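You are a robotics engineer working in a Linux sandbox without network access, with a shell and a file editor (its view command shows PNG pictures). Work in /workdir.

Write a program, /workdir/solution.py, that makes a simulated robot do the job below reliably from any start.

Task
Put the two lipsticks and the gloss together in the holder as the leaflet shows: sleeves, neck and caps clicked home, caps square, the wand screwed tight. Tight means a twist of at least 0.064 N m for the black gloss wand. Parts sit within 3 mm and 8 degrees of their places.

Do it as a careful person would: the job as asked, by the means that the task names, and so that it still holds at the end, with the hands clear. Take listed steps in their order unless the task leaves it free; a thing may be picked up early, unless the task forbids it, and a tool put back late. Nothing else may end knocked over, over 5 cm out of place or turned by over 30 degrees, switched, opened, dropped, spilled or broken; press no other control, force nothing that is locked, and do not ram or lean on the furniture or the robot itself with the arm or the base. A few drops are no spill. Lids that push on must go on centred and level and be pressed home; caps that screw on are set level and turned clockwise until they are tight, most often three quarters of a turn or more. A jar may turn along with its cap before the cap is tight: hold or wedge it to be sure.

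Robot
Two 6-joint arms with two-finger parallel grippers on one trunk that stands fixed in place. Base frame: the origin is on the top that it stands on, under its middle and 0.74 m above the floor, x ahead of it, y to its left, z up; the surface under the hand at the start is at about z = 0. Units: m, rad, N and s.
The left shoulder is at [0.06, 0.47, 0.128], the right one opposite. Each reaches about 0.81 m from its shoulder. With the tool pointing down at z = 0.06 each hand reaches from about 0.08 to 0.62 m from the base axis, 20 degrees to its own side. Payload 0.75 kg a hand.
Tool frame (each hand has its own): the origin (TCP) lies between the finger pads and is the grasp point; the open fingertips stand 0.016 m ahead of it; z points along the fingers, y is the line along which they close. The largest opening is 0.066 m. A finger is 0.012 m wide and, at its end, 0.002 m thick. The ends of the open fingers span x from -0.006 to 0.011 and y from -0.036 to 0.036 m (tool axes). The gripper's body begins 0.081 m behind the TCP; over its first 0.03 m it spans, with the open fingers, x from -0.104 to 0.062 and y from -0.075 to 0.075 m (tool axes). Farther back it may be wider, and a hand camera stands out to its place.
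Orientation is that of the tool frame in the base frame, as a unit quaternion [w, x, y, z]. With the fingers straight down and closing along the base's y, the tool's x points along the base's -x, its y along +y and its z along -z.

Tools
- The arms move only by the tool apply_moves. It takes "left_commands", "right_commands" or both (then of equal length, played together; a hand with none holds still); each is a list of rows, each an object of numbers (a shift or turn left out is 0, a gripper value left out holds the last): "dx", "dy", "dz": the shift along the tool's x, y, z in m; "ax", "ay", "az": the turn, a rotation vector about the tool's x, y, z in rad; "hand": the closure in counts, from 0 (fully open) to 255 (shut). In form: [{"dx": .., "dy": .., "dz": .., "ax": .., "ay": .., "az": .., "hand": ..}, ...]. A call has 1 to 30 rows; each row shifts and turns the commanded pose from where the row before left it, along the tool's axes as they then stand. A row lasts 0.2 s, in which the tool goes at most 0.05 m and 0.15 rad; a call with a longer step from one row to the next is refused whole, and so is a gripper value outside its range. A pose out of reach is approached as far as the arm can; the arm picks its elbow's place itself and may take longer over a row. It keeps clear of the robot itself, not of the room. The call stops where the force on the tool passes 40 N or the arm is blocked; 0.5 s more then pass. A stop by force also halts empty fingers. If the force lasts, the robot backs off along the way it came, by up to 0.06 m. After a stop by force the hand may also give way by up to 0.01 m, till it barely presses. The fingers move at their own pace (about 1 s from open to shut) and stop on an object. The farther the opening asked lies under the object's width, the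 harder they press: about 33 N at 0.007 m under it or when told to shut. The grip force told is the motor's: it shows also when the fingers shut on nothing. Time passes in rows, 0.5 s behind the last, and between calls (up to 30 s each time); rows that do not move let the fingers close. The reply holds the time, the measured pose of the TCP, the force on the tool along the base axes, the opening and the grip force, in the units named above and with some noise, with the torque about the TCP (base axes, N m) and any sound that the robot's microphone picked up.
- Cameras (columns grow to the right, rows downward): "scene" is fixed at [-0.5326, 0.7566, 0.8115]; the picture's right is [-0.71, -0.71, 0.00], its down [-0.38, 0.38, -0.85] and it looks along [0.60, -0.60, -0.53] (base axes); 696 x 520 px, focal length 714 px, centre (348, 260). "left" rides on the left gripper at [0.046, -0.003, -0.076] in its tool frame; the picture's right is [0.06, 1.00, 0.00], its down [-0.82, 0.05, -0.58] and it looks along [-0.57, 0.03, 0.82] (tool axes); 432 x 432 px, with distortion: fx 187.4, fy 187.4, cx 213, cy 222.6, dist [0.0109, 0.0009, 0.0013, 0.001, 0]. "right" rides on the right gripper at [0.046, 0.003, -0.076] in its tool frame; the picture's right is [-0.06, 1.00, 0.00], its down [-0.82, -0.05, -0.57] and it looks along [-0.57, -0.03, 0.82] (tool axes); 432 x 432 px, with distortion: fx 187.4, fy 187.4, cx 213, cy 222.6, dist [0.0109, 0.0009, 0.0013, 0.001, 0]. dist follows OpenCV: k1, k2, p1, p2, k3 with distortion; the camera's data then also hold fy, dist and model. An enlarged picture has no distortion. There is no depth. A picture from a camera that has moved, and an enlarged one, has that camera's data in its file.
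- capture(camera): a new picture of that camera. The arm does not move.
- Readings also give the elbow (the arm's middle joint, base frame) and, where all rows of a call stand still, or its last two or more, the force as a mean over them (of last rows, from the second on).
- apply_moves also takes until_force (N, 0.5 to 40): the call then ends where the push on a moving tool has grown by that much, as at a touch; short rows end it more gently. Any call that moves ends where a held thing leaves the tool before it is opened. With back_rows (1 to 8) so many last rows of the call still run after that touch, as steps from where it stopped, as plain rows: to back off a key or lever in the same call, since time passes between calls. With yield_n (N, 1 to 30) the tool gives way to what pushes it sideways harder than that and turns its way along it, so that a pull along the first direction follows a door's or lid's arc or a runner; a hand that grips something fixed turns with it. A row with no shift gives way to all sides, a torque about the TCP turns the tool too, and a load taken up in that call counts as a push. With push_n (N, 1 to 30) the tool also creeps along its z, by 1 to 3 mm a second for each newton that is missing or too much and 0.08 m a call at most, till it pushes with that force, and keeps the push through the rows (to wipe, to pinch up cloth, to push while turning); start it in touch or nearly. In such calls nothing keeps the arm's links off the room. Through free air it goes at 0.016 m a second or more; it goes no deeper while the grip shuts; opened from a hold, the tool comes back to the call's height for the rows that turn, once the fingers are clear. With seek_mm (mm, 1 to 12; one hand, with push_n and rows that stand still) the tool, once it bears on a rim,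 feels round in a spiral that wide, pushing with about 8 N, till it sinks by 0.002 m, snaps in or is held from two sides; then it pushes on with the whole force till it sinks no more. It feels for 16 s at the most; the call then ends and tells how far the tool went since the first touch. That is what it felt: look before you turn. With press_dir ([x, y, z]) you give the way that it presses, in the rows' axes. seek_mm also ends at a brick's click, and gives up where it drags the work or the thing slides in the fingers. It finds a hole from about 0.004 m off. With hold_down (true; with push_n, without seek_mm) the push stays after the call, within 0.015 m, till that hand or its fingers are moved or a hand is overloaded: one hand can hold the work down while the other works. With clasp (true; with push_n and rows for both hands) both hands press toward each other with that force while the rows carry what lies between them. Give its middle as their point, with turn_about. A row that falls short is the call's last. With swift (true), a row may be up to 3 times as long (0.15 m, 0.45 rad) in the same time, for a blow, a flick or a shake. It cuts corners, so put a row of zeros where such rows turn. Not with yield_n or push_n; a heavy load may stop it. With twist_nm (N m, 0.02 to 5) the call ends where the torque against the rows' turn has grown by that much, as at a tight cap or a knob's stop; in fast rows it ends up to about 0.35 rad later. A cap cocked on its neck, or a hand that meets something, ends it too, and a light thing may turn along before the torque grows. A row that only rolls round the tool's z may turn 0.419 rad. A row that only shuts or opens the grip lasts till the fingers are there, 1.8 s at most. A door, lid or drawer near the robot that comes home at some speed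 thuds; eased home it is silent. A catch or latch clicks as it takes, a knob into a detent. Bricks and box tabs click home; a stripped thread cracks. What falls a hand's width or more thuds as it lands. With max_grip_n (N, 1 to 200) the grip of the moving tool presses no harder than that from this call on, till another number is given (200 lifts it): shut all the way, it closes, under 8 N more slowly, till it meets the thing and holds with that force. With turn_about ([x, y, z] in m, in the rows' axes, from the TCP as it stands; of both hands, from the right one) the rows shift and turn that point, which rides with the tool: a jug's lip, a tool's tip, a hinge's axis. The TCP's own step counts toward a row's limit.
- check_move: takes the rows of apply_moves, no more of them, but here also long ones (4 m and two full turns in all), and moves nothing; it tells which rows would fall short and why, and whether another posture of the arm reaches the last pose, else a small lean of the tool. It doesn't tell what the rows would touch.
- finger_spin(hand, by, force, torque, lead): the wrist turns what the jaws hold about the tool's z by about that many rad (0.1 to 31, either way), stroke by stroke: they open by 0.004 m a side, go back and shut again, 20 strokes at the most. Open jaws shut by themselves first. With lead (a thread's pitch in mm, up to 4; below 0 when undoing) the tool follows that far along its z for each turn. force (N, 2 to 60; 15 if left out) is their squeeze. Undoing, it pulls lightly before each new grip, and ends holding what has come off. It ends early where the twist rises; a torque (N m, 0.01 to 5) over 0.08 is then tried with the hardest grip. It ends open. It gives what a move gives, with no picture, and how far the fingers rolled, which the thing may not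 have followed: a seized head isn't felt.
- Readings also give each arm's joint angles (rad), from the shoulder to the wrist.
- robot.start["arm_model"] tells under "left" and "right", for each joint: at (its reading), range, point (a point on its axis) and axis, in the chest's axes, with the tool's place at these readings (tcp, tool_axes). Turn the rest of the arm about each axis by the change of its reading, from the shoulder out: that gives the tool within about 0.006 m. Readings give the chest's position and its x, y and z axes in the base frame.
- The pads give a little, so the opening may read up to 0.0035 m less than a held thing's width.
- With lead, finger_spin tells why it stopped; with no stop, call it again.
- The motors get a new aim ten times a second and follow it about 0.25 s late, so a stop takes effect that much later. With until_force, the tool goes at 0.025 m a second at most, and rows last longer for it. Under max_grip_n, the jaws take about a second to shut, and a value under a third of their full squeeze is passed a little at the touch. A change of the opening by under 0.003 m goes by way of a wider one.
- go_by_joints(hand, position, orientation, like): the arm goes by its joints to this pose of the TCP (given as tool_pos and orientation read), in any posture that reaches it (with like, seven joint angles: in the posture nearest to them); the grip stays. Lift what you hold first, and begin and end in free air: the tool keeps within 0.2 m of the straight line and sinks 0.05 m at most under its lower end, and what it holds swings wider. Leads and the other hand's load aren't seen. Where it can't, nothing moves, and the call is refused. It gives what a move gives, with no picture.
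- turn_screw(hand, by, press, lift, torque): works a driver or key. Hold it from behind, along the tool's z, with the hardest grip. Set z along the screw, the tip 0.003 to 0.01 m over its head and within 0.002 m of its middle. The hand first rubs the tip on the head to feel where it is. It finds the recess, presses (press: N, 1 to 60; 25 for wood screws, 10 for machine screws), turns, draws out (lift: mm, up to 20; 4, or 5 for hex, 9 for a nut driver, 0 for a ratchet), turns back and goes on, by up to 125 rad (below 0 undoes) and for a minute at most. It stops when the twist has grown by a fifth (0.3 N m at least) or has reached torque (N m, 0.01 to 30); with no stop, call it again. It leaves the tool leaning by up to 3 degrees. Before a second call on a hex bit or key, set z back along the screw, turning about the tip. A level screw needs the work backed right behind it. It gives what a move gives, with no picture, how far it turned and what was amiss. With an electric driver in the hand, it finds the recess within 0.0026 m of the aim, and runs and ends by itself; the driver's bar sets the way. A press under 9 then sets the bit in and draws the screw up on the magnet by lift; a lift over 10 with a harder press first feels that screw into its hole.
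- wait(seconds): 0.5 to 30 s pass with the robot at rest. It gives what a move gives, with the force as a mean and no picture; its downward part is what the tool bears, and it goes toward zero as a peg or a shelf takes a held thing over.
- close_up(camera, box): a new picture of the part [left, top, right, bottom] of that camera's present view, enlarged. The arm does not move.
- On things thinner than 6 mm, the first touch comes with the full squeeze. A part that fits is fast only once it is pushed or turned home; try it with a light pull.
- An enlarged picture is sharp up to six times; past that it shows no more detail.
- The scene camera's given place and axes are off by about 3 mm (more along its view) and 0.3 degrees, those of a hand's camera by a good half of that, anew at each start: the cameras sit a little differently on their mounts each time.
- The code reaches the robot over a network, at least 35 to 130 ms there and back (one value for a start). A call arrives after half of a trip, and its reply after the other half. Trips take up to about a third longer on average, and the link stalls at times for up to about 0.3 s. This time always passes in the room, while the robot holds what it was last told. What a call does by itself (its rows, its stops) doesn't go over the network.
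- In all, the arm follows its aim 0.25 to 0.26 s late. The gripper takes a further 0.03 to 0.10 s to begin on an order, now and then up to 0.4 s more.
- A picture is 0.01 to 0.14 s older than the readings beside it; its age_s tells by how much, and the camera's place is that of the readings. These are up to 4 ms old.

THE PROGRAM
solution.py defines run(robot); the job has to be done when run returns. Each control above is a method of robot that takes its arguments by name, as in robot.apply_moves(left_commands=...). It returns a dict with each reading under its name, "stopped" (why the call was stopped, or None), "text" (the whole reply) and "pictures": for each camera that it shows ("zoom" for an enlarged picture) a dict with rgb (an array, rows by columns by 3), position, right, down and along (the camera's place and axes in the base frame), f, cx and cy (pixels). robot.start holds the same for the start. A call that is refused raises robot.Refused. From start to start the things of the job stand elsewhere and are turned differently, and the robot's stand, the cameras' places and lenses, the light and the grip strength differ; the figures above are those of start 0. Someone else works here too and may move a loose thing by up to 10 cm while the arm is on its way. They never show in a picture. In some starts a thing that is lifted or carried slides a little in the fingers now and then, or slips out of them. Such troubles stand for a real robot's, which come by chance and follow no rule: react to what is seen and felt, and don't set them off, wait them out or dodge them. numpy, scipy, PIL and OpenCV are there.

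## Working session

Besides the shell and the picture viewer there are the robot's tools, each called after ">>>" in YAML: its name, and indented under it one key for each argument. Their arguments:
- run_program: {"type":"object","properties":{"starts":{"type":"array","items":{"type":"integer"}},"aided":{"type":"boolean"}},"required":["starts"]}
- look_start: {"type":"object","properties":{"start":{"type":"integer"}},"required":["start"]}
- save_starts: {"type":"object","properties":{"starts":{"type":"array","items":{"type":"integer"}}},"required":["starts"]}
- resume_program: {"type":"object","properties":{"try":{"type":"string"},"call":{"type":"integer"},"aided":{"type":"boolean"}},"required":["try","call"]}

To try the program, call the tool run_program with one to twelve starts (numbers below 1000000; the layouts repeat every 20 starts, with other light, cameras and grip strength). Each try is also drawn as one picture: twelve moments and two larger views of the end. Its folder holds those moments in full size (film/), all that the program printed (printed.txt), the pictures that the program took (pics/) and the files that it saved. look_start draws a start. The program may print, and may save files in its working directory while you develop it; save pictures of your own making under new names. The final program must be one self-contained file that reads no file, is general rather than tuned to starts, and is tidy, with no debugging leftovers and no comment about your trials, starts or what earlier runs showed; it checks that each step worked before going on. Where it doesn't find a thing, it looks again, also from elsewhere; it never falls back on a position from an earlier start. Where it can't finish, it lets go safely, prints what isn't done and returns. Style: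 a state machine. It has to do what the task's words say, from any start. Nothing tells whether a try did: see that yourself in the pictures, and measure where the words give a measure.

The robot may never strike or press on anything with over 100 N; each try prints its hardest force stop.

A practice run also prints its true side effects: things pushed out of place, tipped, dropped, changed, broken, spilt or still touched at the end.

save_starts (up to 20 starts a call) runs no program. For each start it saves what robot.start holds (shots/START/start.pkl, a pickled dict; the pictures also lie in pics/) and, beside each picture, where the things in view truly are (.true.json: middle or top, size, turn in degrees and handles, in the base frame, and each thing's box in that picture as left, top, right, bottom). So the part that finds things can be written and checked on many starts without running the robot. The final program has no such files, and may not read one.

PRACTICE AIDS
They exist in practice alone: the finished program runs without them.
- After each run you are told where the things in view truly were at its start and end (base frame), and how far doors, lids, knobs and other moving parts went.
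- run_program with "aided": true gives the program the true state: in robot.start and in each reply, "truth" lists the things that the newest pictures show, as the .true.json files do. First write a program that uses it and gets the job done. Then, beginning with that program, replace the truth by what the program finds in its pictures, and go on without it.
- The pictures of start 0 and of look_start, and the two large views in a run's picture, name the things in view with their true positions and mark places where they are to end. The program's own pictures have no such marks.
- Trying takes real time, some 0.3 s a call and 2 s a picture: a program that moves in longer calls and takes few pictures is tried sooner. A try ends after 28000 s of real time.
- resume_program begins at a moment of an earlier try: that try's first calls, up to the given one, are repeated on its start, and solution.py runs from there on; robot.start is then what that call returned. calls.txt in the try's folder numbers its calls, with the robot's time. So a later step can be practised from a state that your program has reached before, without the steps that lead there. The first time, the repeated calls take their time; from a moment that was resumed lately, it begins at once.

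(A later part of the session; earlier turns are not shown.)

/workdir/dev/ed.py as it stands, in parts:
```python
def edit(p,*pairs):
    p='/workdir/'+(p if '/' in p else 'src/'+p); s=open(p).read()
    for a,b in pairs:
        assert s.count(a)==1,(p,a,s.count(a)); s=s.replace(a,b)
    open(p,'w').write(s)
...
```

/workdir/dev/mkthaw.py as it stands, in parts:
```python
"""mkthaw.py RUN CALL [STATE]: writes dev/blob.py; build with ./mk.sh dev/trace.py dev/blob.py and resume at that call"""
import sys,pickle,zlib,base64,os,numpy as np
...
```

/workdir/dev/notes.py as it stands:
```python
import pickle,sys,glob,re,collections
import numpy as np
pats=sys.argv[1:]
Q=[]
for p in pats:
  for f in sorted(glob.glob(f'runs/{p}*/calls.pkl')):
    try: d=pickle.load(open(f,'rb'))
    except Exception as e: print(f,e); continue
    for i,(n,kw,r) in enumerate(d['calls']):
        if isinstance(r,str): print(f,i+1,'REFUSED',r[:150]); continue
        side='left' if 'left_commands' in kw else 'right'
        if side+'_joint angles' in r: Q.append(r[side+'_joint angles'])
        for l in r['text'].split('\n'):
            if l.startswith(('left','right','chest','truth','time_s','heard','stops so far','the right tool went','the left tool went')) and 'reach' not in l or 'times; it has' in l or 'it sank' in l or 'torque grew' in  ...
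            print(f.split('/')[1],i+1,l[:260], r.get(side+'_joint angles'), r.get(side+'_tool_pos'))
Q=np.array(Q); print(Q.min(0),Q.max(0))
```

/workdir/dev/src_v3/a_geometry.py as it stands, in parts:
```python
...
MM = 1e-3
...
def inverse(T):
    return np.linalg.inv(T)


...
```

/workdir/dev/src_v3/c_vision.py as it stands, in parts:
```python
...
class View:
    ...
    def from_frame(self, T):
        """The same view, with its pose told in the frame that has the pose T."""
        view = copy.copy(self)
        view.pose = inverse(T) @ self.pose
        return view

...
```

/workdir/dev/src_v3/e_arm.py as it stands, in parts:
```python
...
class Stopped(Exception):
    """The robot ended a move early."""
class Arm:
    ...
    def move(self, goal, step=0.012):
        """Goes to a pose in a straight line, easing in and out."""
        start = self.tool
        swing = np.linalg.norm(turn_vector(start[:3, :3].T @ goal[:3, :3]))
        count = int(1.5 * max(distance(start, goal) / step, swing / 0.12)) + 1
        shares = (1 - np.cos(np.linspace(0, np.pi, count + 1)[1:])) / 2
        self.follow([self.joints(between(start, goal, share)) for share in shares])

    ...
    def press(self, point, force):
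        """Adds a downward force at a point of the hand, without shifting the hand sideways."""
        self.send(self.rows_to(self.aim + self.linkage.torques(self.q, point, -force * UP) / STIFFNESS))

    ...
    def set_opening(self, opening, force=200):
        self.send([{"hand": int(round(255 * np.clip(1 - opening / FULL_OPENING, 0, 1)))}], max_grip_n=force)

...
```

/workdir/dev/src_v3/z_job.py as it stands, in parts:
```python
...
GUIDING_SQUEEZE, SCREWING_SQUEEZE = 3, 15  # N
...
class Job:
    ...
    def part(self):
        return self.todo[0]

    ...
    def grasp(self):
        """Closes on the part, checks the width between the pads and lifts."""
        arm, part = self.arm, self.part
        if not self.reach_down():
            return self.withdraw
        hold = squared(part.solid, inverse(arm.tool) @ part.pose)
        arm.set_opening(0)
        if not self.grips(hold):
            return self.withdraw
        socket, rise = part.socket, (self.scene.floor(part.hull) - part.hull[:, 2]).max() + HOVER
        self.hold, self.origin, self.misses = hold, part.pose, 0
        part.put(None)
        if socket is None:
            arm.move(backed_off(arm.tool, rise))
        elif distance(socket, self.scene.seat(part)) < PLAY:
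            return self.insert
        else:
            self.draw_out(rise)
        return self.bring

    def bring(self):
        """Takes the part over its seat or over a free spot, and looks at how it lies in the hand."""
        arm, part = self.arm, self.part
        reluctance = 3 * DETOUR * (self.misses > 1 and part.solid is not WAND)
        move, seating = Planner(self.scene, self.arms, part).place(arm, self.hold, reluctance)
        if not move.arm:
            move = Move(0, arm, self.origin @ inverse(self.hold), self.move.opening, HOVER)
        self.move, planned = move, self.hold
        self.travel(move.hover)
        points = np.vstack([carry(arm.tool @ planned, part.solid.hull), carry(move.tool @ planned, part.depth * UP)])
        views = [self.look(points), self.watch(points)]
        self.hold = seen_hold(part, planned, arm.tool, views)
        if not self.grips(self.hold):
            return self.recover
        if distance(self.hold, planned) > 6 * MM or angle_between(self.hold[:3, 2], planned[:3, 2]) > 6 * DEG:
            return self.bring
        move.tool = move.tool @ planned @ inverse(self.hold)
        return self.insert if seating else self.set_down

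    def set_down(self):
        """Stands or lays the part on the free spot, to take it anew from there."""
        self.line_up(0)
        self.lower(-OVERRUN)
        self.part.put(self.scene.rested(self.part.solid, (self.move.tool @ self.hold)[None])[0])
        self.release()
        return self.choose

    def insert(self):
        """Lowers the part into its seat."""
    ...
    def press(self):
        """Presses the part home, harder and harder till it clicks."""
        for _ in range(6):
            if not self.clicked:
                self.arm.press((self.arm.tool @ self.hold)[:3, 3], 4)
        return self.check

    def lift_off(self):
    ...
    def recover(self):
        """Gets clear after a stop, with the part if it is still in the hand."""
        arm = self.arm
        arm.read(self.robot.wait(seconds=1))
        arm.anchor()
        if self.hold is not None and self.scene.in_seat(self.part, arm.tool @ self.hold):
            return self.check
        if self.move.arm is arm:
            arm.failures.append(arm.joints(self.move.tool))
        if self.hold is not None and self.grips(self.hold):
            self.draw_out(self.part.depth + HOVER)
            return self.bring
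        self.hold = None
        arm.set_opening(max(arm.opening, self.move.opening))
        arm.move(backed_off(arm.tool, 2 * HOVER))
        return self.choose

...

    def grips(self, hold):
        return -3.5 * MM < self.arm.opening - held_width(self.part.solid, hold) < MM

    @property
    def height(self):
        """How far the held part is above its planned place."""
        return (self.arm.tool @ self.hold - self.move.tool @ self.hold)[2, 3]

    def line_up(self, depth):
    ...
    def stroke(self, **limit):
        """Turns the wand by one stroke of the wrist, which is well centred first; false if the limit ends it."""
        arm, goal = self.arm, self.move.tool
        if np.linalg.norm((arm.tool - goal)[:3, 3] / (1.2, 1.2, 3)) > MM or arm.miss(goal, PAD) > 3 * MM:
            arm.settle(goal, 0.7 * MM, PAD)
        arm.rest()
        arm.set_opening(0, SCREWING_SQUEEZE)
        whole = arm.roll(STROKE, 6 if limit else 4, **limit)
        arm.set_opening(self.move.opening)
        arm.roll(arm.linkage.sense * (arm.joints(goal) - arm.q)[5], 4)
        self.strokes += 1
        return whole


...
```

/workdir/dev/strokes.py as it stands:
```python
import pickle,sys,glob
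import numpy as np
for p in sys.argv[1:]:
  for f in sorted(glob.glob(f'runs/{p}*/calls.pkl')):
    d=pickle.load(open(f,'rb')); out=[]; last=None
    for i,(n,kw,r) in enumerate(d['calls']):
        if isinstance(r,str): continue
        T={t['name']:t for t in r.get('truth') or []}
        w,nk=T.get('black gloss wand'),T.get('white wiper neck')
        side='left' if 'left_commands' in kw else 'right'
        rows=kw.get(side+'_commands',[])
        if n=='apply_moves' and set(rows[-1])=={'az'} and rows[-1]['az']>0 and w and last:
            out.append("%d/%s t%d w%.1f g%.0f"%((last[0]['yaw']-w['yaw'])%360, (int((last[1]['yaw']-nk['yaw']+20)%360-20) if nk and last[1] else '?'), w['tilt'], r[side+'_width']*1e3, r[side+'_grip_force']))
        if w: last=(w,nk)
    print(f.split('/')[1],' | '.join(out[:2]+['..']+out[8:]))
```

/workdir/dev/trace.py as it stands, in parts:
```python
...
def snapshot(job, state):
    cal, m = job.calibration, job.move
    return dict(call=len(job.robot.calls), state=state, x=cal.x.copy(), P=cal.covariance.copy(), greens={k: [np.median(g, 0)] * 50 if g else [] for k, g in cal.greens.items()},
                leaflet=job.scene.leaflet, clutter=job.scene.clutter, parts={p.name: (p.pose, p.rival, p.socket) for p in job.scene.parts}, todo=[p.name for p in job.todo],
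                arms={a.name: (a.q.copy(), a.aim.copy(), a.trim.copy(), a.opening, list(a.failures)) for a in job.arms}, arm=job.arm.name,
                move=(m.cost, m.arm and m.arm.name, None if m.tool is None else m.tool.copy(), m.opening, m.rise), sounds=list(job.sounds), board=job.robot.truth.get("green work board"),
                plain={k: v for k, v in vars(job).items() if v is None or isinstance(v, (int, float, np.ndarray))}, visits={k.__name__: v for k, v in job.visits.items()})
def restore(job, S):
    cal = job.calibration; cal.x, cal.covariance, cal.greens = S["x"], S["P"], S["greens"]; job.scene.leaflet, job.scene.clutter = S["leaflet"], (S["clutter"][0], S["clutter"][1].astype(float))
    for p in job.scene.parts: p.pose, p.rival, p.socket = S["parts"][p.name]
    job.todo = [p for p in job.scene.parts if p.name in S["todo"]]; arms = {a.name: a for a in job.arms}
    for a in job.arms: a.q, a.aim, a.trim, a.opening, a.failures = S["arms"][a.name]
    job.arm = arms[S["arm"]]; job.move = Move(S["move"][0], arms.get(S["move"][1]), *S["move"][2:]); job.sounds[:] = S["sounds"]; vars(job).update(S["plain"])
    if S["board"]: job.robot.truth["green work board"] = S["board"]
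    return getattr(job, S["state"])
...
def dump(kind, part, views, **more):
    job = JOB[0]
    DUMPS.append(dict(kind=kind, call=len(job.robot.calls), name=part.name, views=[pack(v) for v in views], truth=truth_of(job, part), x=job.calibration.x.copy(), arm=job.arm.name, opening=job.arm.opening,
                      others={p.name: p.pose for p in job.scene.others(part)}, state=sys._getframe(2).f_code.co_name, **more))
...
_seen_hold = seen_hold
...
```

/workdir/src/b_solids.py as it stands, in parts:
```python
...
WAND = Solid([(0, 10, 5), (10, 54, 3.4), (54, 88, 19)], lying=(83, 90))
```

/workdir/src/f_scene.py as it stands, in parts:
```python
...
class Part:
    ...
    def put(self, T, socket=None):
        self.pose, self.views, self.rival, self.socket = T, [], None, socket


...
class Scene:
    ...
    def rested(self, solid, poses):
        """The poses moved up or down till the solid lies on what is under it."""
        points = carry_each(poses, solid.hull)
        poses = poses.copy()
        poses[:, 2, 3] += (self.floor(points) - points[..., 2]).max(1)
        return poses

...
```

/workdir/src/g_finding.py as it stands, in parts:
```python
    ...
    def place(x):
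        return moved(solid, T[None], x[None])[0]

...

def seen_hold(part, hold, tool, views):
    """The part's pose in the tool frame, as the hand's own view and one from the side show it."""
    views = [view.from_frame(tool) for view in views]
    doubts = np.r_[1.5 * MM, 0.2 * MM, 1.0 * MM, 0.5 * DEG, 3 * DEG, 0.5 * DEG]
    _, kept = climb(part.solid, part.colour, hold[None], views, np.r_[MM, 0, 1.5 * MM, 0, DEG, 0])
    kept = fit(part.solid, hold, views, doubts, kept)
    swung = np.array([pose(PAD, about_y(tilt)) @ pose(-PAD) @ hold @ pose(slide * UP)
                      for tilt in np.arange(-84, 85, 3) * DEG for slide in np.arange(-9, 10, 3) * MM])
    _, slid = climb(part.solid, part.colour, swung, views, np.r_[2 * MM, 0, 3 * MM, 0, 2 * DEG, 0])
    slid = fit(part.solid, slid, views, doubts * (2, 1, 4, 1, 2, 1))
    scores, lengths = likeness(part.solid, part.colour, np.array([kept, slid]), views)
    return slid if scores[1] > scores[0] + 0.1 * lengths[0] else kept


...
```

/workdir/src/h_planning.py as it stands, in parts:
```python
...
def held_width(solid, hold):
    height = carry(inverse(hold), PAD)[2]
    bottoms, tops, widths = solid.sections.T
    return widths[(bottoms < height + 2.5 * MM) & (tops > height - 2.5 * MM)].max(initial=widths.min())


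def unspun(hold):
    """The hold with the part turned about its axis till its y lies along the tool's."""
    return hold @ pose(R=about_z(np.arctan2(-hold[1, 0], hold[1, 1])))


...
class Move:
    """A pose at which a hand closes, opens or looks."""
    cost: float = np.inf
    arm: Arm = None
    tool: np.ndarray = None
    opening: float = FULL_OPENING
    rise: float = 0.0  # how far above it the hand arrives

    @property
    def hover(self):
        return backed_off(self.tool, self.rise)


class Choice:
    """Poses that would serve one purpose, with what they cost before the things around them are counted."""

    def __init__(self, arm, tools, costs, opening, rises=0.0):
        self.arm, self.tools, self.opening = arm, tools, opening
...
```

View /tmp/a.png

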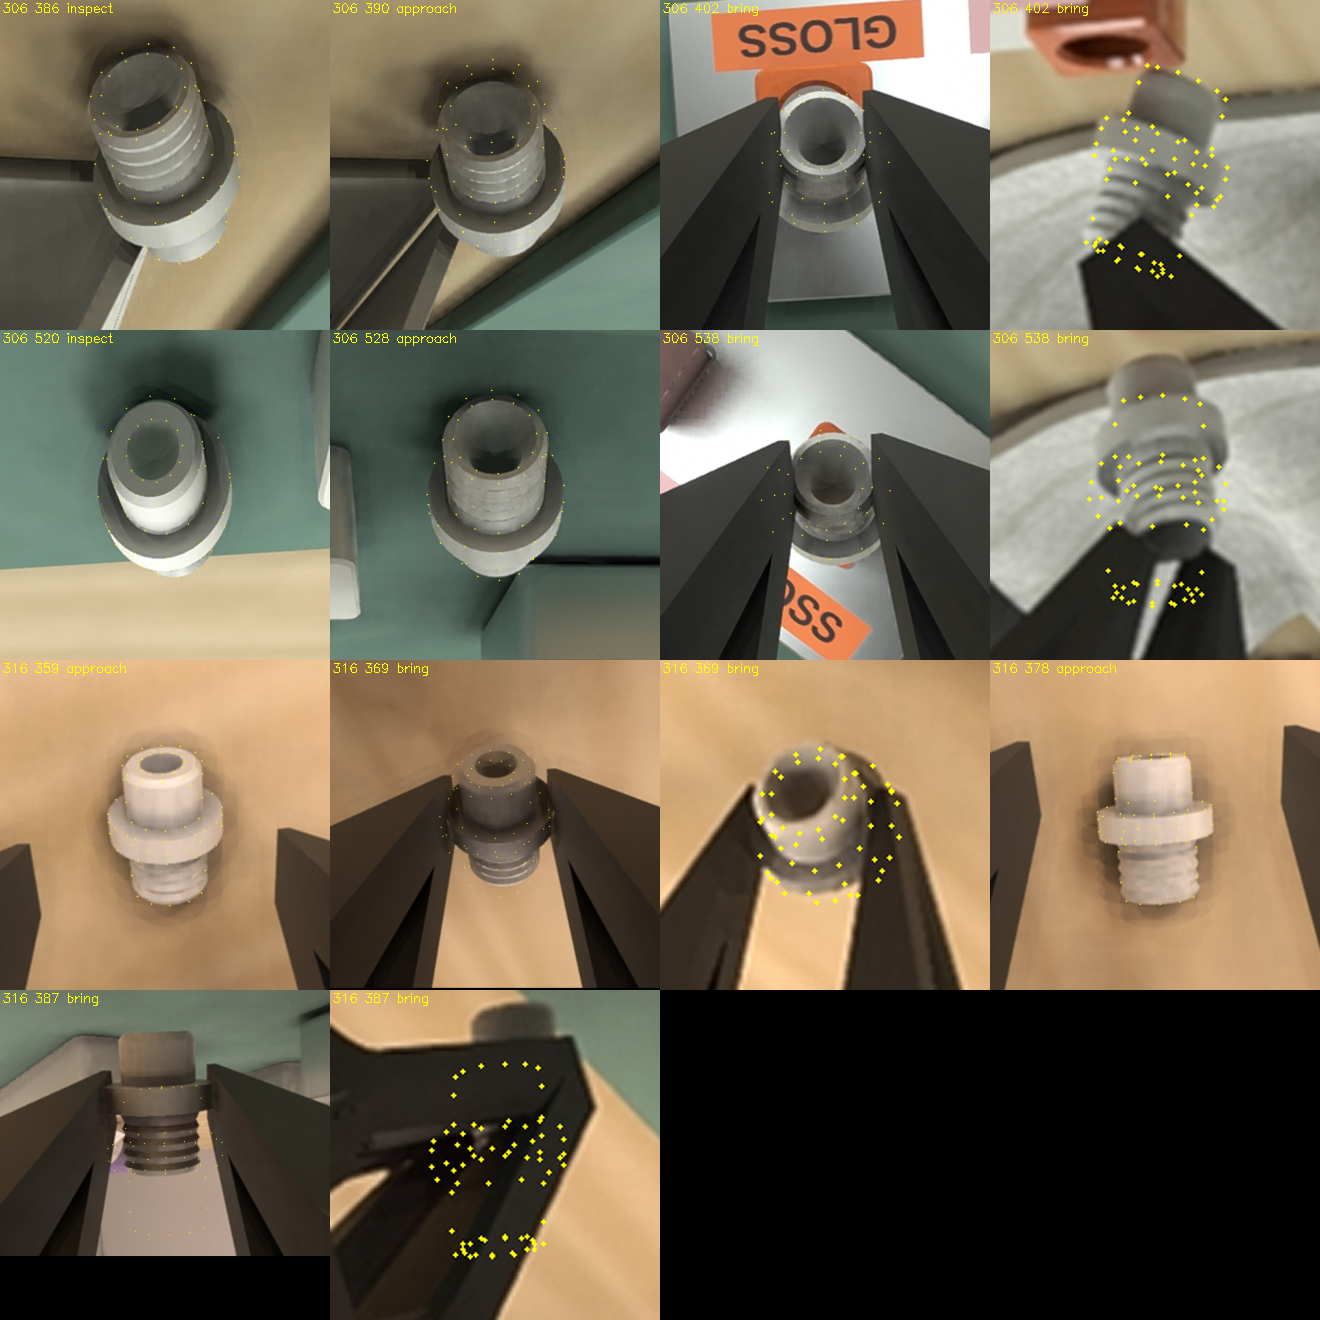

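```bash
cd /workdir && for r in runs/03[5-8]*; do grep -h -A8 "\] press" $r/trace.txt | grep -E "^ +press|snap|\] press" | awk -v r=${r:5} '/\] press/{name=$4" "$5; n=0; next} /snap/{next} {print r, name, $0}'; done | cut -c1-110 | awk '{$1=$1};1' | head -90
```

```text
036_start249 wiper neck press [ 0.3 0.9 -0.1] [2.9, 7.0, 11.9]
037_start270 wiper neck press [ 0.3 0.8 -1.6] [4.1, 6.6, 12.2]
038_start301 garnet cap press [ 0.1 0.3 -1.3] [4.1, -6.0, 10.0]
038_start301 garnet cap press [ 0.3 0.1 -2.3] [-2.7, 5.3, 4.8]
038_start301 petal cap press [0.5 0.8 0. ] [-4.1, -4.9, 9.4]
038_start301 petal cap press [ 0.1 0.9 -1.1] [0.7, 3.7, 15.4]
038_start306 garnet cap press [-0.1 0.3 -0.5] [4.7, 10.7, 16.1]
038_start306 wiper neck press [-2.1 -0.7 1. ] [3.3, 8.5, 21.6]
038_start306 wiper neck press [ 0. -1.7 0.5] [-2.2, 5.3, 26.4]
038_start306 wiper neck press [ 2.6 -2.9 -0.7] [-0.9, 7.8, 30.9]
038_start306 wiper neck press [ 5.3 -4. -1.4] [-3.7, 6.3, 36.7]
038_start306 wiper neck press [-0.7 1.7 0.1] [3.0, 6.0, 19.1]
038_start306 wiper neck press [-5.8 2.6 -0.6] [2.4, 4.4, 23.2]
038_start306 wiper neck press [-9.4 3.1 -1.3] [2.1, 3.6, 29.2]
038_start306 wiper neck press [-13. 3.5 -2. ] [4.1, 3.6, 34.1]
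038_start306 wiper neck press [ 0.5 -0.1 -1.8] [2.3, 3.6, 13.1]
038_start306 wiper neck press [-1.2 -1.5 -1.6] [1.1, 1.0, 14.8]
038_start306 wiper neck press [-2.7 -2.7 -2.2] [1.1, 0.0, 19.9]
038_start306 wiper neck press [-4.2 -2.7 -2. ] [5.3, 8.4, 26.8]
038_start306 wiper neck press [-6.4 -3.2 -2.3] [4.3, 7.6, 32.1]
038_start306 wiper neck press [-8. -3.5 -2.6] [4.2, 5.2, 37.4]
038_start307 petal cap press [-0.1 0.2 0.7] [7.2, -14.6, 4.7]
038_start307 petal cap press [-0.5 0.9 0.7] [0.7, -2.2, 3.2]
038_start307 petal cap press [-0.6 1.2 0.7] [5.1, -8.6, 7.7]
038_start307 petal cap press [-0.4 0.9 -0.5] [5.9, -12.7, 9.2]
038_start307 wiper neck press [ 0.1 0.9 -1.7] [3.5, 5.3, 15.0]
038_start312 garnet cap press [ 0. -0.5 -0.5] [3.8, -6.9, 18.8]
038_start316 gold sleeve press [ 0.3 -0.2 -1. ] [7.1, -14.1, 12.4]
```

```bash
cd /workdir && python3 - <<'E'
import sys; sys.path.insert(0,'dev')
from ed import *
edit('g_finding.py',
('''def seen_hold(part, hold, tool, views):
    """The part's pose in the tool frame, as the hand's own view and one from the side show it."""
    views = [view.from_frame(tool) for view in views]
''','''def seen_hold(part, hold, arm, views):
    """The part's pose in the tool frame, as the hand's own view, one from the side and the opening show it."""
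    views = [view.from_frame(arm.tool) for view in views]
'''),
("""    return slid if scores[1] > scores[0] + 0.1 * lengths[0] else kept
""","""    scores = (scores - (0, 0.1 * lengths[0])).clip(np.array([0.08, -1]) * lengths)
    scores += [0.3 * lengths[0] * grips(arm, part.solid, option) for option in (kept, slid)]
    return (kept, slid)[scores.argmax()]
"""))
edit('h_planning.py',
("""def unspun(hold):""",'''def grips(arm, solid, hold):
    """Whether the width between the pads is that of the solid, held so."""
    return -3.5 * MM < arm.opening - held_width(solid, hold) < MM


def unspun(hold):'''))
edit('e_arm.py',
("""    @property
    def offsets(self):""","""    @property
    def empty(self):
        return self.opening < 2 * MM

    @property
    def offsets(self):"""))
edit('z_job.py',
("        if not self.grips(hold):\n            return self.withdraw","        if not grips(arm, part.solid, hold):\n            return self.withdraw"),
("""        self.hold = seen_hold(part, planned, arm.tool, views)
        if not self.grips(self.hold):
            return self.recover
""","""        if arm.empty:
            return self.recover
        self.hold = seen_hold(part, planned, arm, views)
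"""),
("        if self.hold is not None and self.grips(self.hold):","        if self.hold is not None and not arm.empty:"),
("""    def grips(self, hold):
        return -3.5 * MM < self.arm.opening - held_width(self.part.solid, hold) < MM

    @property
    def height(self):
        \"\"\"How far the held part is above its planned place.\"\"\"
        return (self.arm.tool @ self.hold - self.move.tool @ self.hold)[2, 3]
""","""    @property
    def offset(self):
        \"\"\"Where the held part is, from its planned place.\"\"\"
        return ((self.arm.tool - self.move.tool) @ self.hold)[:3, 3]

    @property
    def height(self):
        return self.offset[2]
"""),
('''        """Presses the part home, harder and harder till it clicks."""
        for _ in range(6):
            if not self.clicked:
                self.arm.press((self.arm.tool @ self.hold)[:3, 3], 4)
        return self.check
''','''        """Presses the part home, harder and harder till it clicks or slips aside."""
        for _ in range(6):
            if self.clicked:
                break
            if np.linalg.norm(self.offset[:2]) > 3 * MM:
                return self.lift_off
            self.arm.press((self.arm.tool @ self.hold)[:3, 3], 4)
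        return self.check
'''),
("""        self.part.put(self.scene.rested(self.part.solid, (self.move.tool @ self.hold)[None])[0])
""","""        self.part.put(self.scene.rested(self.part.solid, (self.move.tool @ self.hold)[None])[0])
        if self.misses:
            self.part.certainty = 0
"""),
("""        arm.set_opening(0, SCREWING_SQUEEZE)
""","""        arm.set_opening(0, SCREWING_SQUEEZE)
        if not grips(arm, WAND, inverse(goal) @ self.part.pose):
            raise Stopped("the wand is not between the pads")
"""))
edit('dev/trace.py',
("""def seen_hold(part, hold, tool, views):
    dump("hold", part, views, hold=hold, tool=tool)
    return _seen_hold(part, hold, tool, views)""","""def seen_hold(part, hold, arm, views):
    dump("hold", part, views, hold=hold, tool=arm.tool)
    return _seen_hold(part, hold, arm, views)"""),
("parts={p.name: (p.pose, p.rival, p.socket) for p","parts={p.name: (p.pose, p.rival, p.socket, p.certainty) for p"),
("p.pose, p.rival, p.socket = S[\"parts\"][p.name]","p.pose, p.rival, p.socket, p.certainty = (*S[\"parts\"][p.name], 0)[:4]"))
E
./mk.sh dev/trace.py; grep -h "width" runs/03[5-8]*/trace.txt | awk '{print $2}' | sort -n | uniq -c | head -8; python3 dev/strokes.py 038 | head -8
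```

```text
2252 solution.py
      1 10.0
      1 10.2
      1 10.3
      8 10.4
      2 10.5
      4 10.6
      2 10.7
      1 10.8
038_start300 68/2 t1 w18.2 g13 | 68/1 t0 w17.7 g12 | .. | 68/0 t0 w17.9 g14 | 68/0 t0 w17.3 g16 | 62/18 t1 w17.5 g15 | 35/35 t2 w17.4 g15 | 38/38 t0 w17.5 g16 | 42/42 t1 w17.6 g16
038_start301 69/3 t0 w18.0 g13 | 68/1 t0 w17.9 g16 | .. | 69/0 t1 w17.9 g13 | 69/0 t1 w17.9 g16 | 65/21 t1 w17.8 g13 | 38/38 t1 w17.5 g12 | 1/2 t1 w17.5 g16 | 33/33 t2 w17.1 g15
038_start306 68/2 t0 w17.6 g12 | 68/1 t1 w17.5 g13 | .. | 68/1 t0 w17.8 g13 | 68/0 t0 w17.4 g16 | 60/18 t1 w17.8 g16 | 40/40 t0 w17.8 g13 | 6/7 t1 w17.9 g12 | 40/40 t0 w17.5 g12
038_start307 68/3 t1 w17.9 g12 | 68/2 t0 w17.9 g16 | .. | 68/0 t1 w17.8 g16 | 68/1 t1 w18.0 g13 | 64/19 t1 w17.8 g13 | 39/38 t0 w17.6 g15 | 1/2 t0 w17.6 g16 | 36/36 t0 w18.0 g16
038_start312 68/2 t1 w17.9 g13 | 68/1 t0 w17.8 g16 | .. | 68/0 t0 w17.8 g16 | 68/0 t0 w18.0 g12 | 64/21 t1 w17.6 g13 | 19/19 t8 w0.0 g2 | 68/68 t0 w17.9 g13 | 69/69 t0 w17.6 g12 | 68/68 t1 w18.1 g13 | 69/68 t1 w17.8 g16
038_start316 68/2 t1 w17.6 g13 | 68/1 t1 w17.5 g13 | .. | 68/1 t1 w17.3 g13 | 67/1 t1 w17.9 g14 | 61/17 t1 w17.9 g14 | 34/34 t1 w17.8 g13 | 3/5 t1 w18.0 g15 | 38/37 t0 w17.6 g13
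```

>>> run_program:
  starts: [403,404,405,414,415,418]
  aided: true

```text
start 403: the program ran to its end; ended at 887 s after 616 calls; force stops 0; side effects: none; picture: runs/042_start403/film.png
truly, at the start (base frame, m): garnet lipstick case middle [0.167, 0.066, 0.016], turned 151.0 degrees; garnet lipstick bullet middle [0.397, -0.188, 0.026], turned -90.0 degrees; petal lipstick case middle [0.394, -0.012, 0.02], turned 147.0 degrees; petal lipstick bullet middle [0.15, 0.153, 0.006], turned 90.0 degrees; coral gloss tube middle [0.375, -0.316, 0.01], turned -179.0 degrees; gold twist sleeve middle [0.34, 0.214, 0.032], turned 8.0 degrees; garnet lipstick cap middle [0.243, 0.219, 0.034], turned -154.0 degrees; silver twist sleeve middle [0.443, -0.068, 0.024], turned 40.0 degrees; petal lipstick cap middle [0.13, 0.24, 0.026], turned 42.0 degrees; white wiper neck middle [0.206, 0.131, 0.019], turned 92.0 degrees; black gloss wand middle [0.38, -0.225, 0.06], turned 90.0 degrees; steel lipstick holder middle [0.29, -0.01, 0.019], turned -90.0 degrees; green work board middle [0.3, -0.01, 0.035], turned -90.0 degrees; lip set leaflet middle [0.565, -0.01, 0.133], turned -90.0 degrees; white wash cloth middle [0.255, -0.442, 0.019]
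truly, at the end (base frame, m): garnet lipstick case middle [0.29, 0.048, 0.03], turned 180.0 degrees; garnet lipstick bullet middle [0.29, 0.048, 0.07], turned 61.0 degrees; petal lipstick case middle [0.29, -0.01, 0.03], turned 180.0 degrees; coral gloss tube middle [0.29, -0.068, 0.051], turned -2.0 degrees; gold twist sleeve middle [0.29, 0.048, 0.048], turned 36.0 degrees; garnet lipstick cap middle [0.29, 0.048, 0.068], turned -89.0 degrees; silver twist sleeve middle [0.29, -0.01, 0.048], turned -34.0 degrees; petal lipstick cap middle [0.29, -0.01, 0.068], turned 90.0 degrees; black gloss wand middle [0.29, -0.068, 0.078], turned -36.0 degrees; white wash cloth middle [0.255, -0.442, 0.019]; lilac tray middle [0.39, -0.705, 0.018], turned -90.0 degrees
The set is together.

start 404: the program ran to its end; ended at 672 s after 539 calls; force stops 0; side effects: none; picture: runs/042_start404/film.png
truly, at the start (base frame, m): garnet lipstick case middle [0.188, -0.183, 0.02], turned -128.0 degrees; garnet lipstick bullet middle [0.322, -0.354, 0.018], turned -170.0 degrees; petal lipstick case middle [0.396, 0.235, 0.011], turned -9.0 degrees; petal lipstick bullet middle [0.371, -0.065, 0.026], turned -130.0 degrees; coral gloss tube middle [0.438, -0.043, 0.033], turned 136.0 degrees; gold twist sleeve middle [0.366, 0.027, 0.032], turned 17.0 degrees; garnet lipstick cap middle [0.036, 0.105, 0.026], turned 106.0 degrees; silver twist sleeve middle [0.148, 0.098, 0.024], turned 22.0 degrees; petal lipstick cap middle [0.356, -0.018, 0.034], turned 155.0 degrees; white wiper neck middle [0.146, 0.025, 0.011], turned -112.0 degrees; black gloss wand middle [0.38, -0.275, 0.06], turned 90.0 degrees; steel lipstick holder middle [0.29, -0.06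, 0.019], turned -90.0 degrees; green work board middle [0.3, -0.06, 0.035], turned -90.0 degrees; lip set leaflet middle [0.566, -0.064, 0.133], turned -90.0 degrees; white wash cloth middle [0.255, -0.492, 0.019]
truly, at the end (base frame, m): garnet lipstick case middle [0.29, -0.002, 0.03], turned 90.0 degrees; petal lipstick case middle [0.29, -0.06, 0.03], turned 180.0 degrees; petal lipstick bullet middle [0.291, -0.06, 0.07], turned 178.0 degrees; coral gloss tube middle [0.29, -0.118, 0.051], turned 88.0 degrees; gold twist sleeve middle [0.29, -0.002, 0.048], turned 62.0 degrees; garnet lipstick cap middle [0.29, -0.002, 0.068], turned 179.0 degrees; petal lipstick cap middle [0.29, -0.06, 0.068], turned 90.0 degrees; black gloss wand middle [0.29, -0.118, 0.078], turned -37.0 degrees; white wash cloth middle [0.255, -0.492, 0.019]
The set is together.

start 405: the program ran to its end; ended at 697 s after 538 calls; force stops 0; side effects: none; picture: runs/042_start405/film.png
truly, at the start (base frame, m): garnet lipstick case middle [0.16, 0.273, 0.012], turned 120.0 degrees; garnet lipstick bullet middle [0.345, -0.025, 0.026], turned -169.0 degrees; petal lipstick case middle [0.48, 0.248, 0.012], turned -12.0 degrees; petal lipstick bullet middle [0.27, -0.218, 0.026], turned -44.0 degrees; coral gloss tube middle [0.414, 0.102, 0.041], turned -47.0 degrees; gold twist sleeve middle [0.139, -0.034, 0.024], turned -171.0 degrees; garnet lipstick cap middle [0.261, 0.299, 0.011], turned 15.0 degrees; silver twist sleeve middle [0.188, 0.103, 0.032], turned -110.0 degrees; petal lipstick cap middle [0.21, 0.034, 0.034], turned -90.0 degrees; white wiper neck middle [0.441, -0.11, 0.011], turned -128.0 degrees; black gloss wand middle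 [0.38, -0.225, 0.06], turned 90.0 degrees; steel lipstick holder middle [0.29, -0.01, 0.019], turned -90.0 degrees; green work board middle [0.3, -0.01, 0.035], turned -90.0 degrees; lip set leaflet middle [0.565, -0.01, 0.133], turned -90.0 degrees
truly, at the end (base frame, m): garnet lipstick case middle [0.29, 0.048, 0.03], turned 180.0 degrees; garnet lipstick bullet middle [0.29, 0.048, 0.07], turned 147.0 degrees; petal lipstick case middle [0.29, -0.01, 0.03], turned 90.0 degrees; coral gloss tube middle [0.29, -0.068, 0.051], turned -92.0 degrees; garnet lipstick cap middle [0.29, 0.048, 0.068], turned -180.0 degrees; petal lipstick cap middle [0.29, -0.01, 0.068], turned 180.0 degrees; white wiper neck middle [0.29, -0.068, 0.087], turned -41.0 degrees; black gloss wand middle [0.29, -0.068, 0.078], turned -69.0 degrees; white wash cloth middle [0.255, -0.442, 0.019]
The set is together.

start 414: the program ran to its end; ended at 776 s after 595 calls; force stops 0; side effects: none; picture: runs/042_start414/film.png
truly, at the start (base frame, m): garnet lipstick case middle [0.275, 0.0, 0.02], turned 57.0 degrees; garnet lipstick bullet middle [0.311, -0.32, 0.018], turned -53.0 degrees; petal lipstick case middle [0.425, 0.116, 0.02], turned 124.0 degrees; petal lipstick bullet middle [0.429, -0.002, 0.026], turned -38.0 degrees; coral gloss tube middle [0.183, -0.258, 0.01], turned -75.0 degrees; gold twist sleeve middle [0.383, 0.215, 0.032], turned 49.0 degrees; garnet lipstick cap middle [0.202, -0.005, 0.026], turned -35.0 degrees; silver twist sleeve middle [0.248, -0.061, 0.032], turned -63.0 degrees; petal lipstick cap middle [0.494, 0.116, 0.017], turned 90.0 degrees; white wiper neck middle [0.125, -0.27, 0.011], turned -19.0 degrees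; black gloss wand middle [0.43, -0.225, 0.06], turned 90.0 degrees; steel lipstick holder middle [0.34, -0.01, 0.019], turned -90.0 degrees; green work board middle [0.35, -0.01, 0.035], turned -90.0 degrees; lip set leaflet middle [0.615, 0.03, 0.133], turned -89.0 degrees; white wash cloth middle [0.305, -0.442, 0.019]
truly, at the end (base frame, m): garnet lipstick case middle [0.341, 0.048, 0.03], turned 90.0 degrees; petal lipstick case middle [0.34, -0.01, 0.03], turned 180.0 degrees; petal lipstick bullet middle [0.34, -0.01, 0.07], turned -85.0 degrees; coral gloss tube middle [0.34, -0.068, 0.051], turned -2.0 degrees; gold twist sleeve middle [0.341, 0.048, 0.048], turned 79.0 degrees; garnet lipstick cap middle [0.341, 0.048, 0.068], turned 0.0 degrees; silver twist sleeve middle [0.34, -0.01, 0.048], turned -114.0 degrees; petal lipstick cap middle [0.34, -0.01, 0.068], turned 180.0 degrees; black gloss wand middle [0.34, -0.068, 0.078], turned 156.0 degrees; white wash cloth middle [0.305, -0.442, 0.019]; lilac tray middle [0.44, -0.705, 0.018], turned -90.0 degrees; lip set leaflet middle [0.615, 0.03, 0.133], turned -89.0 degrees
The set is together.

start 415: the program ran to its end; ended at 1223 s after 609 calls; force stops 0; side effects: none; picture: runs/042_start415/film.png
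truly, at the start (base frame, m): garnet lipstick case middle [0.447, -0.055, 0.011], turned 66.0 degrees; garnet lipstick bullet middle [0.358, -0.303, 0.006], turned 180.0 degrees; petal lipstick case middle [0.384, 0.292, 0.012], turned -156.0 degrees; petal lipstick bullet middle [0.403, -0.142, 0.026], turned 96.0 degrees; coral gloss tube middle [0.264, -0.345, 0.033], turned 113.0 degrees; gold twist sleeve middle [0.15, 0.079, 0.024], turned -138.0 degrees; garnet lipstick cap middle [0.196, 0.054, 0.034], turned -129.0 degrees; silver twist sleeve middle [0.445, 0.076, 0.024], turned -78.0 degrees; petal lipstick cap middle [0.136, 0.219, 0.026], turned -92.0 degrees; white wiper neck middle [0.42, -0.357, 0.008], turned 129.0 degrees; black gloss wand middle [0.38, -0.225, 0.06], turned 90.0 degrees; steel lipstick holder middle [0.29, -0.01, 0.019], turned -90.0 degrees; green work board middle [0.3, -0.01, 0.035], turned -90.0 degrees; lip set leaflet middle [0.565, -0.01, 0.133], turned -90.0 degrees; white wash cloth middle [0.255, -0.442, 0.019]
truly, at the end (base frame, m): garnet lipstick case middle [0.449, -0.057, 0.011], turned 60.0 degrees; garnet lipstick bullet middle [0.358, -0.303, 0.006], turned 180.0 degrees; petal lipstick case middle [0.384, 0.292, 0.012], turned -156.0 degrees; petal lipstick bullet middle [0.403, -0.142, 0.026], turned 96.0 degrees; coral gloss tube middle [0.264, -0.345, 0.033], turned 113.0 degrees; gold twist sleeve middle [0.15, 0.079, 0.024], turned -138.0 degrees; garnet lipstick cap middle [0.196, 0.054, 0.034], turned -129.0 degrees; silver twist sleeve middle [0.445, 0.076, 0.024], turned -78.0 degrees; petal lipstick cap middle [0.136, 0.219, 0.026], turned -92.0 degrees; white wiper neck middle [0.42, -0.357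, 0.008], turned 129.0 degrees; black gloss wand middle [0.38, -0.225, 0.06], turned 90.0 degrees; white wash cloth middle [0.255, -0.442, 0.019]
Not done: garnet case, petal case, gloss tube, gold sleeve, silver sleeve, garnet bullet, petal bullet, garnet cap, petal cap, wiper neck, gloss wand.

start 418: the program ran to its end; ended at 701 s after 534 calls; force stops 0; side effects: none; picture: runs/042_start418/film.png
truly, at the start (base frame, m): garnet lipstick case middle [0.306, 0.243, 0.02], turned -98.0 degrees; garnet lipstick bullet middle [0.271, -0.253, 0.026], turned -108.0 degrees; petal lipstick case middle [0.166, 0.148, 0.015], turned -87.0 degrees; petal lipstick bullet middle [0.446, -0.275, 0.018], turned -104.0 degrees; coral gloss tube middle [0.354, -0.152, 0.041], turned -156.0 degrees; gold twist sleeve middle [0.401, 0.243, 0.032], turned 83.0 degrees; garnet lipstick cap middle [0.278, -0.154, 0.034], turned 92.0 degrees; silver twist sleeve middle [0.122, 0.055, 0.024], turned -149.0 degrees; petal lipstick cap middle [0.265, 0.187, 0.034], turned -37.0 degrees; white wiper neck middle [0.216, -0.093, 0.019], turned -178.0 degrees; black gloss wand middle [0.38, -0.225, 0.06], turned 90.0 degrees; steel lipstick holder middle [0.29, -0.01, 0.019], turned -90.0 degrees; green work board middle [0.3, -0.01, 0.035], turned -90.0 degrees; lip set leaflet middle [0.536, -0.02, 0.133], turned -89.0 degrees; white wash cloth middle [0.255, -0.442, 0.019]
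truly, at the end (base frame, m): garnet lipstick case middle [0.29, 0.049, 0.03], turned -90.0 degrees; petal lipstick case middle [0.29, -0.009, 0.03], turned 90.0 degrees; coral gloss tube middle [0.29, -0.068, 0.051], turned 178.0 degrees; gold twist sleeve middle [0.29, 0.049, 0.048], turned 101.0 degrees; garnet lipstick cap middle [0.29, 0.049, 0.068], turned 180.0 degrees; petal lipstick cap middle [0.29, -0.009, 0.068], turned 1.0 degrees; white wiper neck middle [0.29, -0.068, 0.087], turned -7.0 degrees; black gloss wand middle [0.29, -0.068, 0.078], turned -64.0 degrees; white wash cloth middle [0.255, -0.442, 0.019]; lilac tray middle [0.39, -0.705, 0.018], turned -90.0 degrees
The set is together.
```

```bash
cd /workdir; for s in 403 404 405 414 418; do echo == $s; grep -E "stopped: s|<<<|recover|withdraw|lift_off|\] survey|inspect|calls|set_down|seek" runs/042_start$s/trace.txt | cut -c1-190; done; python3 dev/notes.py 042; python3 dev/strokes.py 042
```

```text
== 403
[2 t8] survey garnet case
   #78 apply_moves stopped: stopped in row 5 (left hand): it sank and bears again, or is held from two sides; the commanded pose is now the measured one heard: None
     seek -1 8 s [ 0.6 -0.5 -1.4] ["left joints allow a turn about the tool's z of: [4.189, -1.92]", 'the left tool went since the first touch: [-0.001, 0.004, -0.0115]']
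[94 t170] withdraw petal case
     seek -1 17 s [ 0.1 -0.1 -0.7] ["right joints allow a turn about the tool's z of: [1.92, -4.014]", 'the right tool went since the first touch: [0.0001, -0.0009, -0.0004]']
[123 t220] inspect gloss tube
[127 t230] inspect gloss tube
[130 t233] inspect gloss tube
[147 t270] set_down gloss tube
   #177 apply_moves stopped: stopped in row 5 (right hand): it sank and bears again, or is held from two sides; the commanded pose is now the measured one heard: None
     seek -1 2 s [ 0.6  0.8 -0.5] ["right joints allow a turn about the tool's z of: [1.92, -4.014]", 'the right tool went since the first touch: [-0.0006, -0.0007, -0.0104]']
[255 t402] survey garnet bullet
[333 t528] inspect petal bullet
     refind True score 0.55 shift [-1.6 -1.4  0.8] [157.4 152.3   6.4] tilt 90 | true tilt 90 err [-1.7 -2.2  0.4] <<< agree [0 0 0]
     refind True score 0.54 shift [ 2.6 -0.7  1.1] [161.6 153.    6.7] tilt 90 | true tilt 90 err [ 2.5 -1.6  0.7] <<< agree [ 0  0 76]
   #360 apply_moves stopped: stopped in row 5 (left hand): it sank and bears again, or is held from two sides; the commanded pose is now the measured one heard: None
     seek -1 11 s [ 1.7 -1.2  3.3] ["left joints allow a turn about the tool's z of: [4.189, -1.745]", 'the left tool went since the first touch: [0.0019, 0.0018, -0.0151]']
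   #427 apply_moves stopped: stopped in row 5 (left hand): it sank and bears again, or is held from two sides; the commanded pose is now the measured one heard: snap
     seek -1 4 s [ 0.  -0.  -0.8] ["left joints allow a turn about the tool's z of: [4.014, -1.92]", 'the left tool went since the first touch: [0.0002, 0.0006, -0.0008]', 'heard: snap']
   #457 apply_moves stopped: stopped in row 5 (left hand): it sank and bears again, or is held from two sides; the commanded pose is now the measured one heard: snap
     seek -1 6 s [ 3.6 -9.9 -0.6] ["left joints allow a turn about the tool's z of: [3.316, -2.618]", 'the left tool went since the first touch: [0.002, -0.0032, -0.0077]', 'heard: snap']
   #600 apply_moves stopped: stopped in row 3 (right hand): the torque grew by the amount asked; the commanded pose is now the measured one heard: None
calls 616 cpu 166.329007192
== 404
[3 t9] survey garnet case
     garnet cap [ 36.  104.4  26.4] tilt 0 | true tilt 0 err [3.4 0.7 0.4] <<< yaw err -0 true 16.0 margin 19  
[77 t129] inspect petal case
[83 t141] inspect petal case
[102 t171] set_down petal case
     seek -1 17 s [ 2.5  3.9 27.5] ["right joints allow a turn about the tool's z of: [1.92, -4.014]", 'the right tool went since the first touch: [-0.0002, 0.0, -0.0006]']
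[347 t468] lift_off petal cap
   #526 apply_moves stopped: stopped in row 3 (right hand): the torque grew by the amount asked; the commanded pose is now the measured one heard: None
calls 539 cpu 128.174686261
== 405
[3 t9] survey garnet case
[193 t270] withdraw garnet bullet
[255 t339] inspect garnet cap
[260 t351] inspect garnet cap
[264 t364] inspect garnet cap
     refind True score 0.49 shift [ 0.5  3.4 -0.5] [267.1 300.1  10.7] tilt 90 | true tilt 90 err [ 0.7  3.  -0.3] <<< agree [0 0 0]
[284 t397] set_down garnet cap
   #525 apply_moves stopped: stopped in row 6 (right hand): the torque grew by the amount asked; the commanded pose is now the measured one heard: None
calls 538 cpu 134.007477801
== 414
[2 t8] survey garnet case
   #68 apply_moves stopped: stopped in row 5 (left hand): it sank and bears again, or is held from two sides; the commanded pose is now the measured one heard: None
     seek -1 5 s [ 0.2 -0.4 -0.6] ["left joints allow a turn about the tool's z of: [4.014, -2.094]", 'the left tool went since the first touch: [-0.0007, 0.0006, -0.0107]']
   #97 apply_moves stopped: stopped in row 5 (left hand): it sank and bears again, or is held from two sides; the commanded pose is now the measured one heard: None
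     seek -1 2 s [ 0.2 -0.6 -0.2] ["left joints allow a turn about the tool's z of: [4.014, -1.92]", 'the left tool went since the first touch: [-0.0001, 0.0002, -0.0102]']
[103 t166] inspect gloss tube
[109 t179] inspect gloss tube
[113 t193] inspect gloss tube
   #295 apply_moves stopped: stopped in row 5 (left hand): it sank and bears again, or is held from two sides; the commanded pose is now the measured one heard: snap
     seek -1 3 s [ 0.5 -0.6 -0.3] ["left joints allow a turn about the tool's z of: [4.014, -2.094]", 'the left tool went since the first touch: [0.0, 0.0005, -0.0008]', 'heard: snap']
     held [169.8  67.6  27.1] tilt 90 | true tilt 91 err [ 1.5 -1.4 -1.9] <<<
[315 t450] set_down petal cap
     held [164.2  70.2  38.3] tilt 7 | true tilt 2 err [-4.   1.1 -0.7] <<< yaw err 0 true -15.0
     held [170.9  67.8  43. ] tilt 1 | true tilt 5 err [-3.3  0.6 -1. ] <<< yaw err -0 true -15.0
[340 t481] set_down petal cap
   #375 apply_moves stopped: stopped in row 5 (right hand): it sank and bears again, or is held from two sides; the commanded pose is now the measured one heard: snap
     seek -1 3 s [ 0.7  0.6 -2.2] ["right joints allow a turn about the tool's z of: [1.92, -4.014]", 'the right tool went since the first touch: [0.0001, -0.0006, -0.0007]', 'heard: snap']
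[381 t530] inspect wiper neck
   #582 apply_moves stopped: stopped in row 5 (right hand): the torque grew by the amount asked; the commanded pose is now the measured one heard: None
calls 595 cpu 132.889056892
== 418
[3 t8] survey garnet case
     garnet cap [ 274.2 -158.    49.1] tilt 0 | true tilt 0 err [ 0.1 -0.7 15.1] <<< yaw err -1 true 2.0 margin 93  
     refind True score 0.58 shift [ 0.3  3.2 14.6] [305.5 242.7  34.9] tilt 0 | true tilt 0 err [ 0.2  3.2 14.9] <<< yaw err 0 true -8.0 agree [74  0 76]
[59 t118] withdraw garnet case
   #132 apply_moves stopped: stopped in row 5 (right hand): it sank and bears again, or is held from two sides; the commanded pose is now the measured one heard: None
     seek -1 2 s [ 1.3  1.6 -2.3] ["right joints allow a turn about the tool's z of: [1.92, -4.014]", 'the right tool went since the first touch: [0.0007, -0.0001, -0.0103]']
[227 t328] inspect petal bullet
[230 t335] inspect petal bullet
     seek -1 18 s [ 2.5  6.  28.9] ["right joints allow a turn about the tool's z of: [4.887, -1.047]", 'the right tool went since the first touch: [-0.0002, 0.0001, -0.0018]']
[288 t418] lift_off garnet cap
   #305 apply_moves stopped: stopped in row 5 (right hand): it sank and bears again, or is held from two sides; the commanded pose is now the measured one heard: snap
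     seek -1 10 s [ 0.3  1.8 -0.2] ["right joints allow a turn about the tool's z of: [4.887, -1.047]", 'the right tool went since the first touch: [-0.0004, 0.0006, -0.0303]', 'heard: snap'
[348 t489] inspect wiper neck
[354 t502] inspect wiper neck
[357 t505] inspect wiper neck
[360 t508] inspect wiper neck
   #521 apply_moves stopped: stopped in row 6 (right hand): the torque grew by the amount asked; the commanded pose is now the measured one heard: None
calls 534 cpu 134.936056162
[-0.187 -0.621  0.     0.215 -1.082  0.508 -2.571] [1.789 1.232 0.    2.745 1.044 2.147 2.733]
042_start403 68/2 t1 w17.7 g16 | 68/1 t0 w17.9 g16 | .. | 68/1 t0 w17.8 g16 | 68/1 t1 w17.6 g14 | 58/18 t1 w17.5 g16 | 33/32 t1 w17.8 g12 | 7/7 t1 w17.3 g16 | 37/36 t1 w17.8 g16
042_start404 68/2 t1 w17.8 g12 | 68/1 t0 w18.0 g12 | .. | 68/0 t0 w17.9 g16 | 68/1 t0 w18.1 g12 | 62/20 t0 w18.2 g13 | 38/38 t0 w17.8 g13 | 10/9 t0 w17.7 g12 | 35/35 t1 w18.0 g13
042_start405 68/3 t0 w17.8 g12 | 68/0 t0 w17.6 g16 | .. | 67/0 t0 w17.7 g16 | 68/1 t0 w17.8 g16 | 63/20 t1 w17.9 g13 | 39/38 t0 w17.4 g14 | 35/36 t0 w17.4 g16 | 40/39 t1 w17.8 g16
042_start414 68/2 t0 w17.8 g12 | 68/0 t0 w18.0 g13 | .. | 68/0 t0 w18.0 g16 | 68/1 t1 w17.8 g16 | 65/21 t0 w17.8 g16 | 36/35 t0 w17.6 g14 | 59/59 t0 w17.7 g16 | 32/31 t1 w17.6 g12 | 35/34 t0 w17.7 g15 | 32/32 t0 w17.7 g15 | 23/23 t0 w17.5 g16 | 33/33 t0 w17.8 g13
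042_start415 ..
042_start418 68/2 t1 w17.8 g14 | 69/1 t1 w17.8 g14 | .. | 68/1 t0 w17.9 g14 | 68/1 t1 w17.9 g14 | 64/18 t1 w17.6 g15 | 36/36 t0 w17.6 g13 | 39/39 t0 w17.7 g13 | 35/34 t0 w17.8 g14
```

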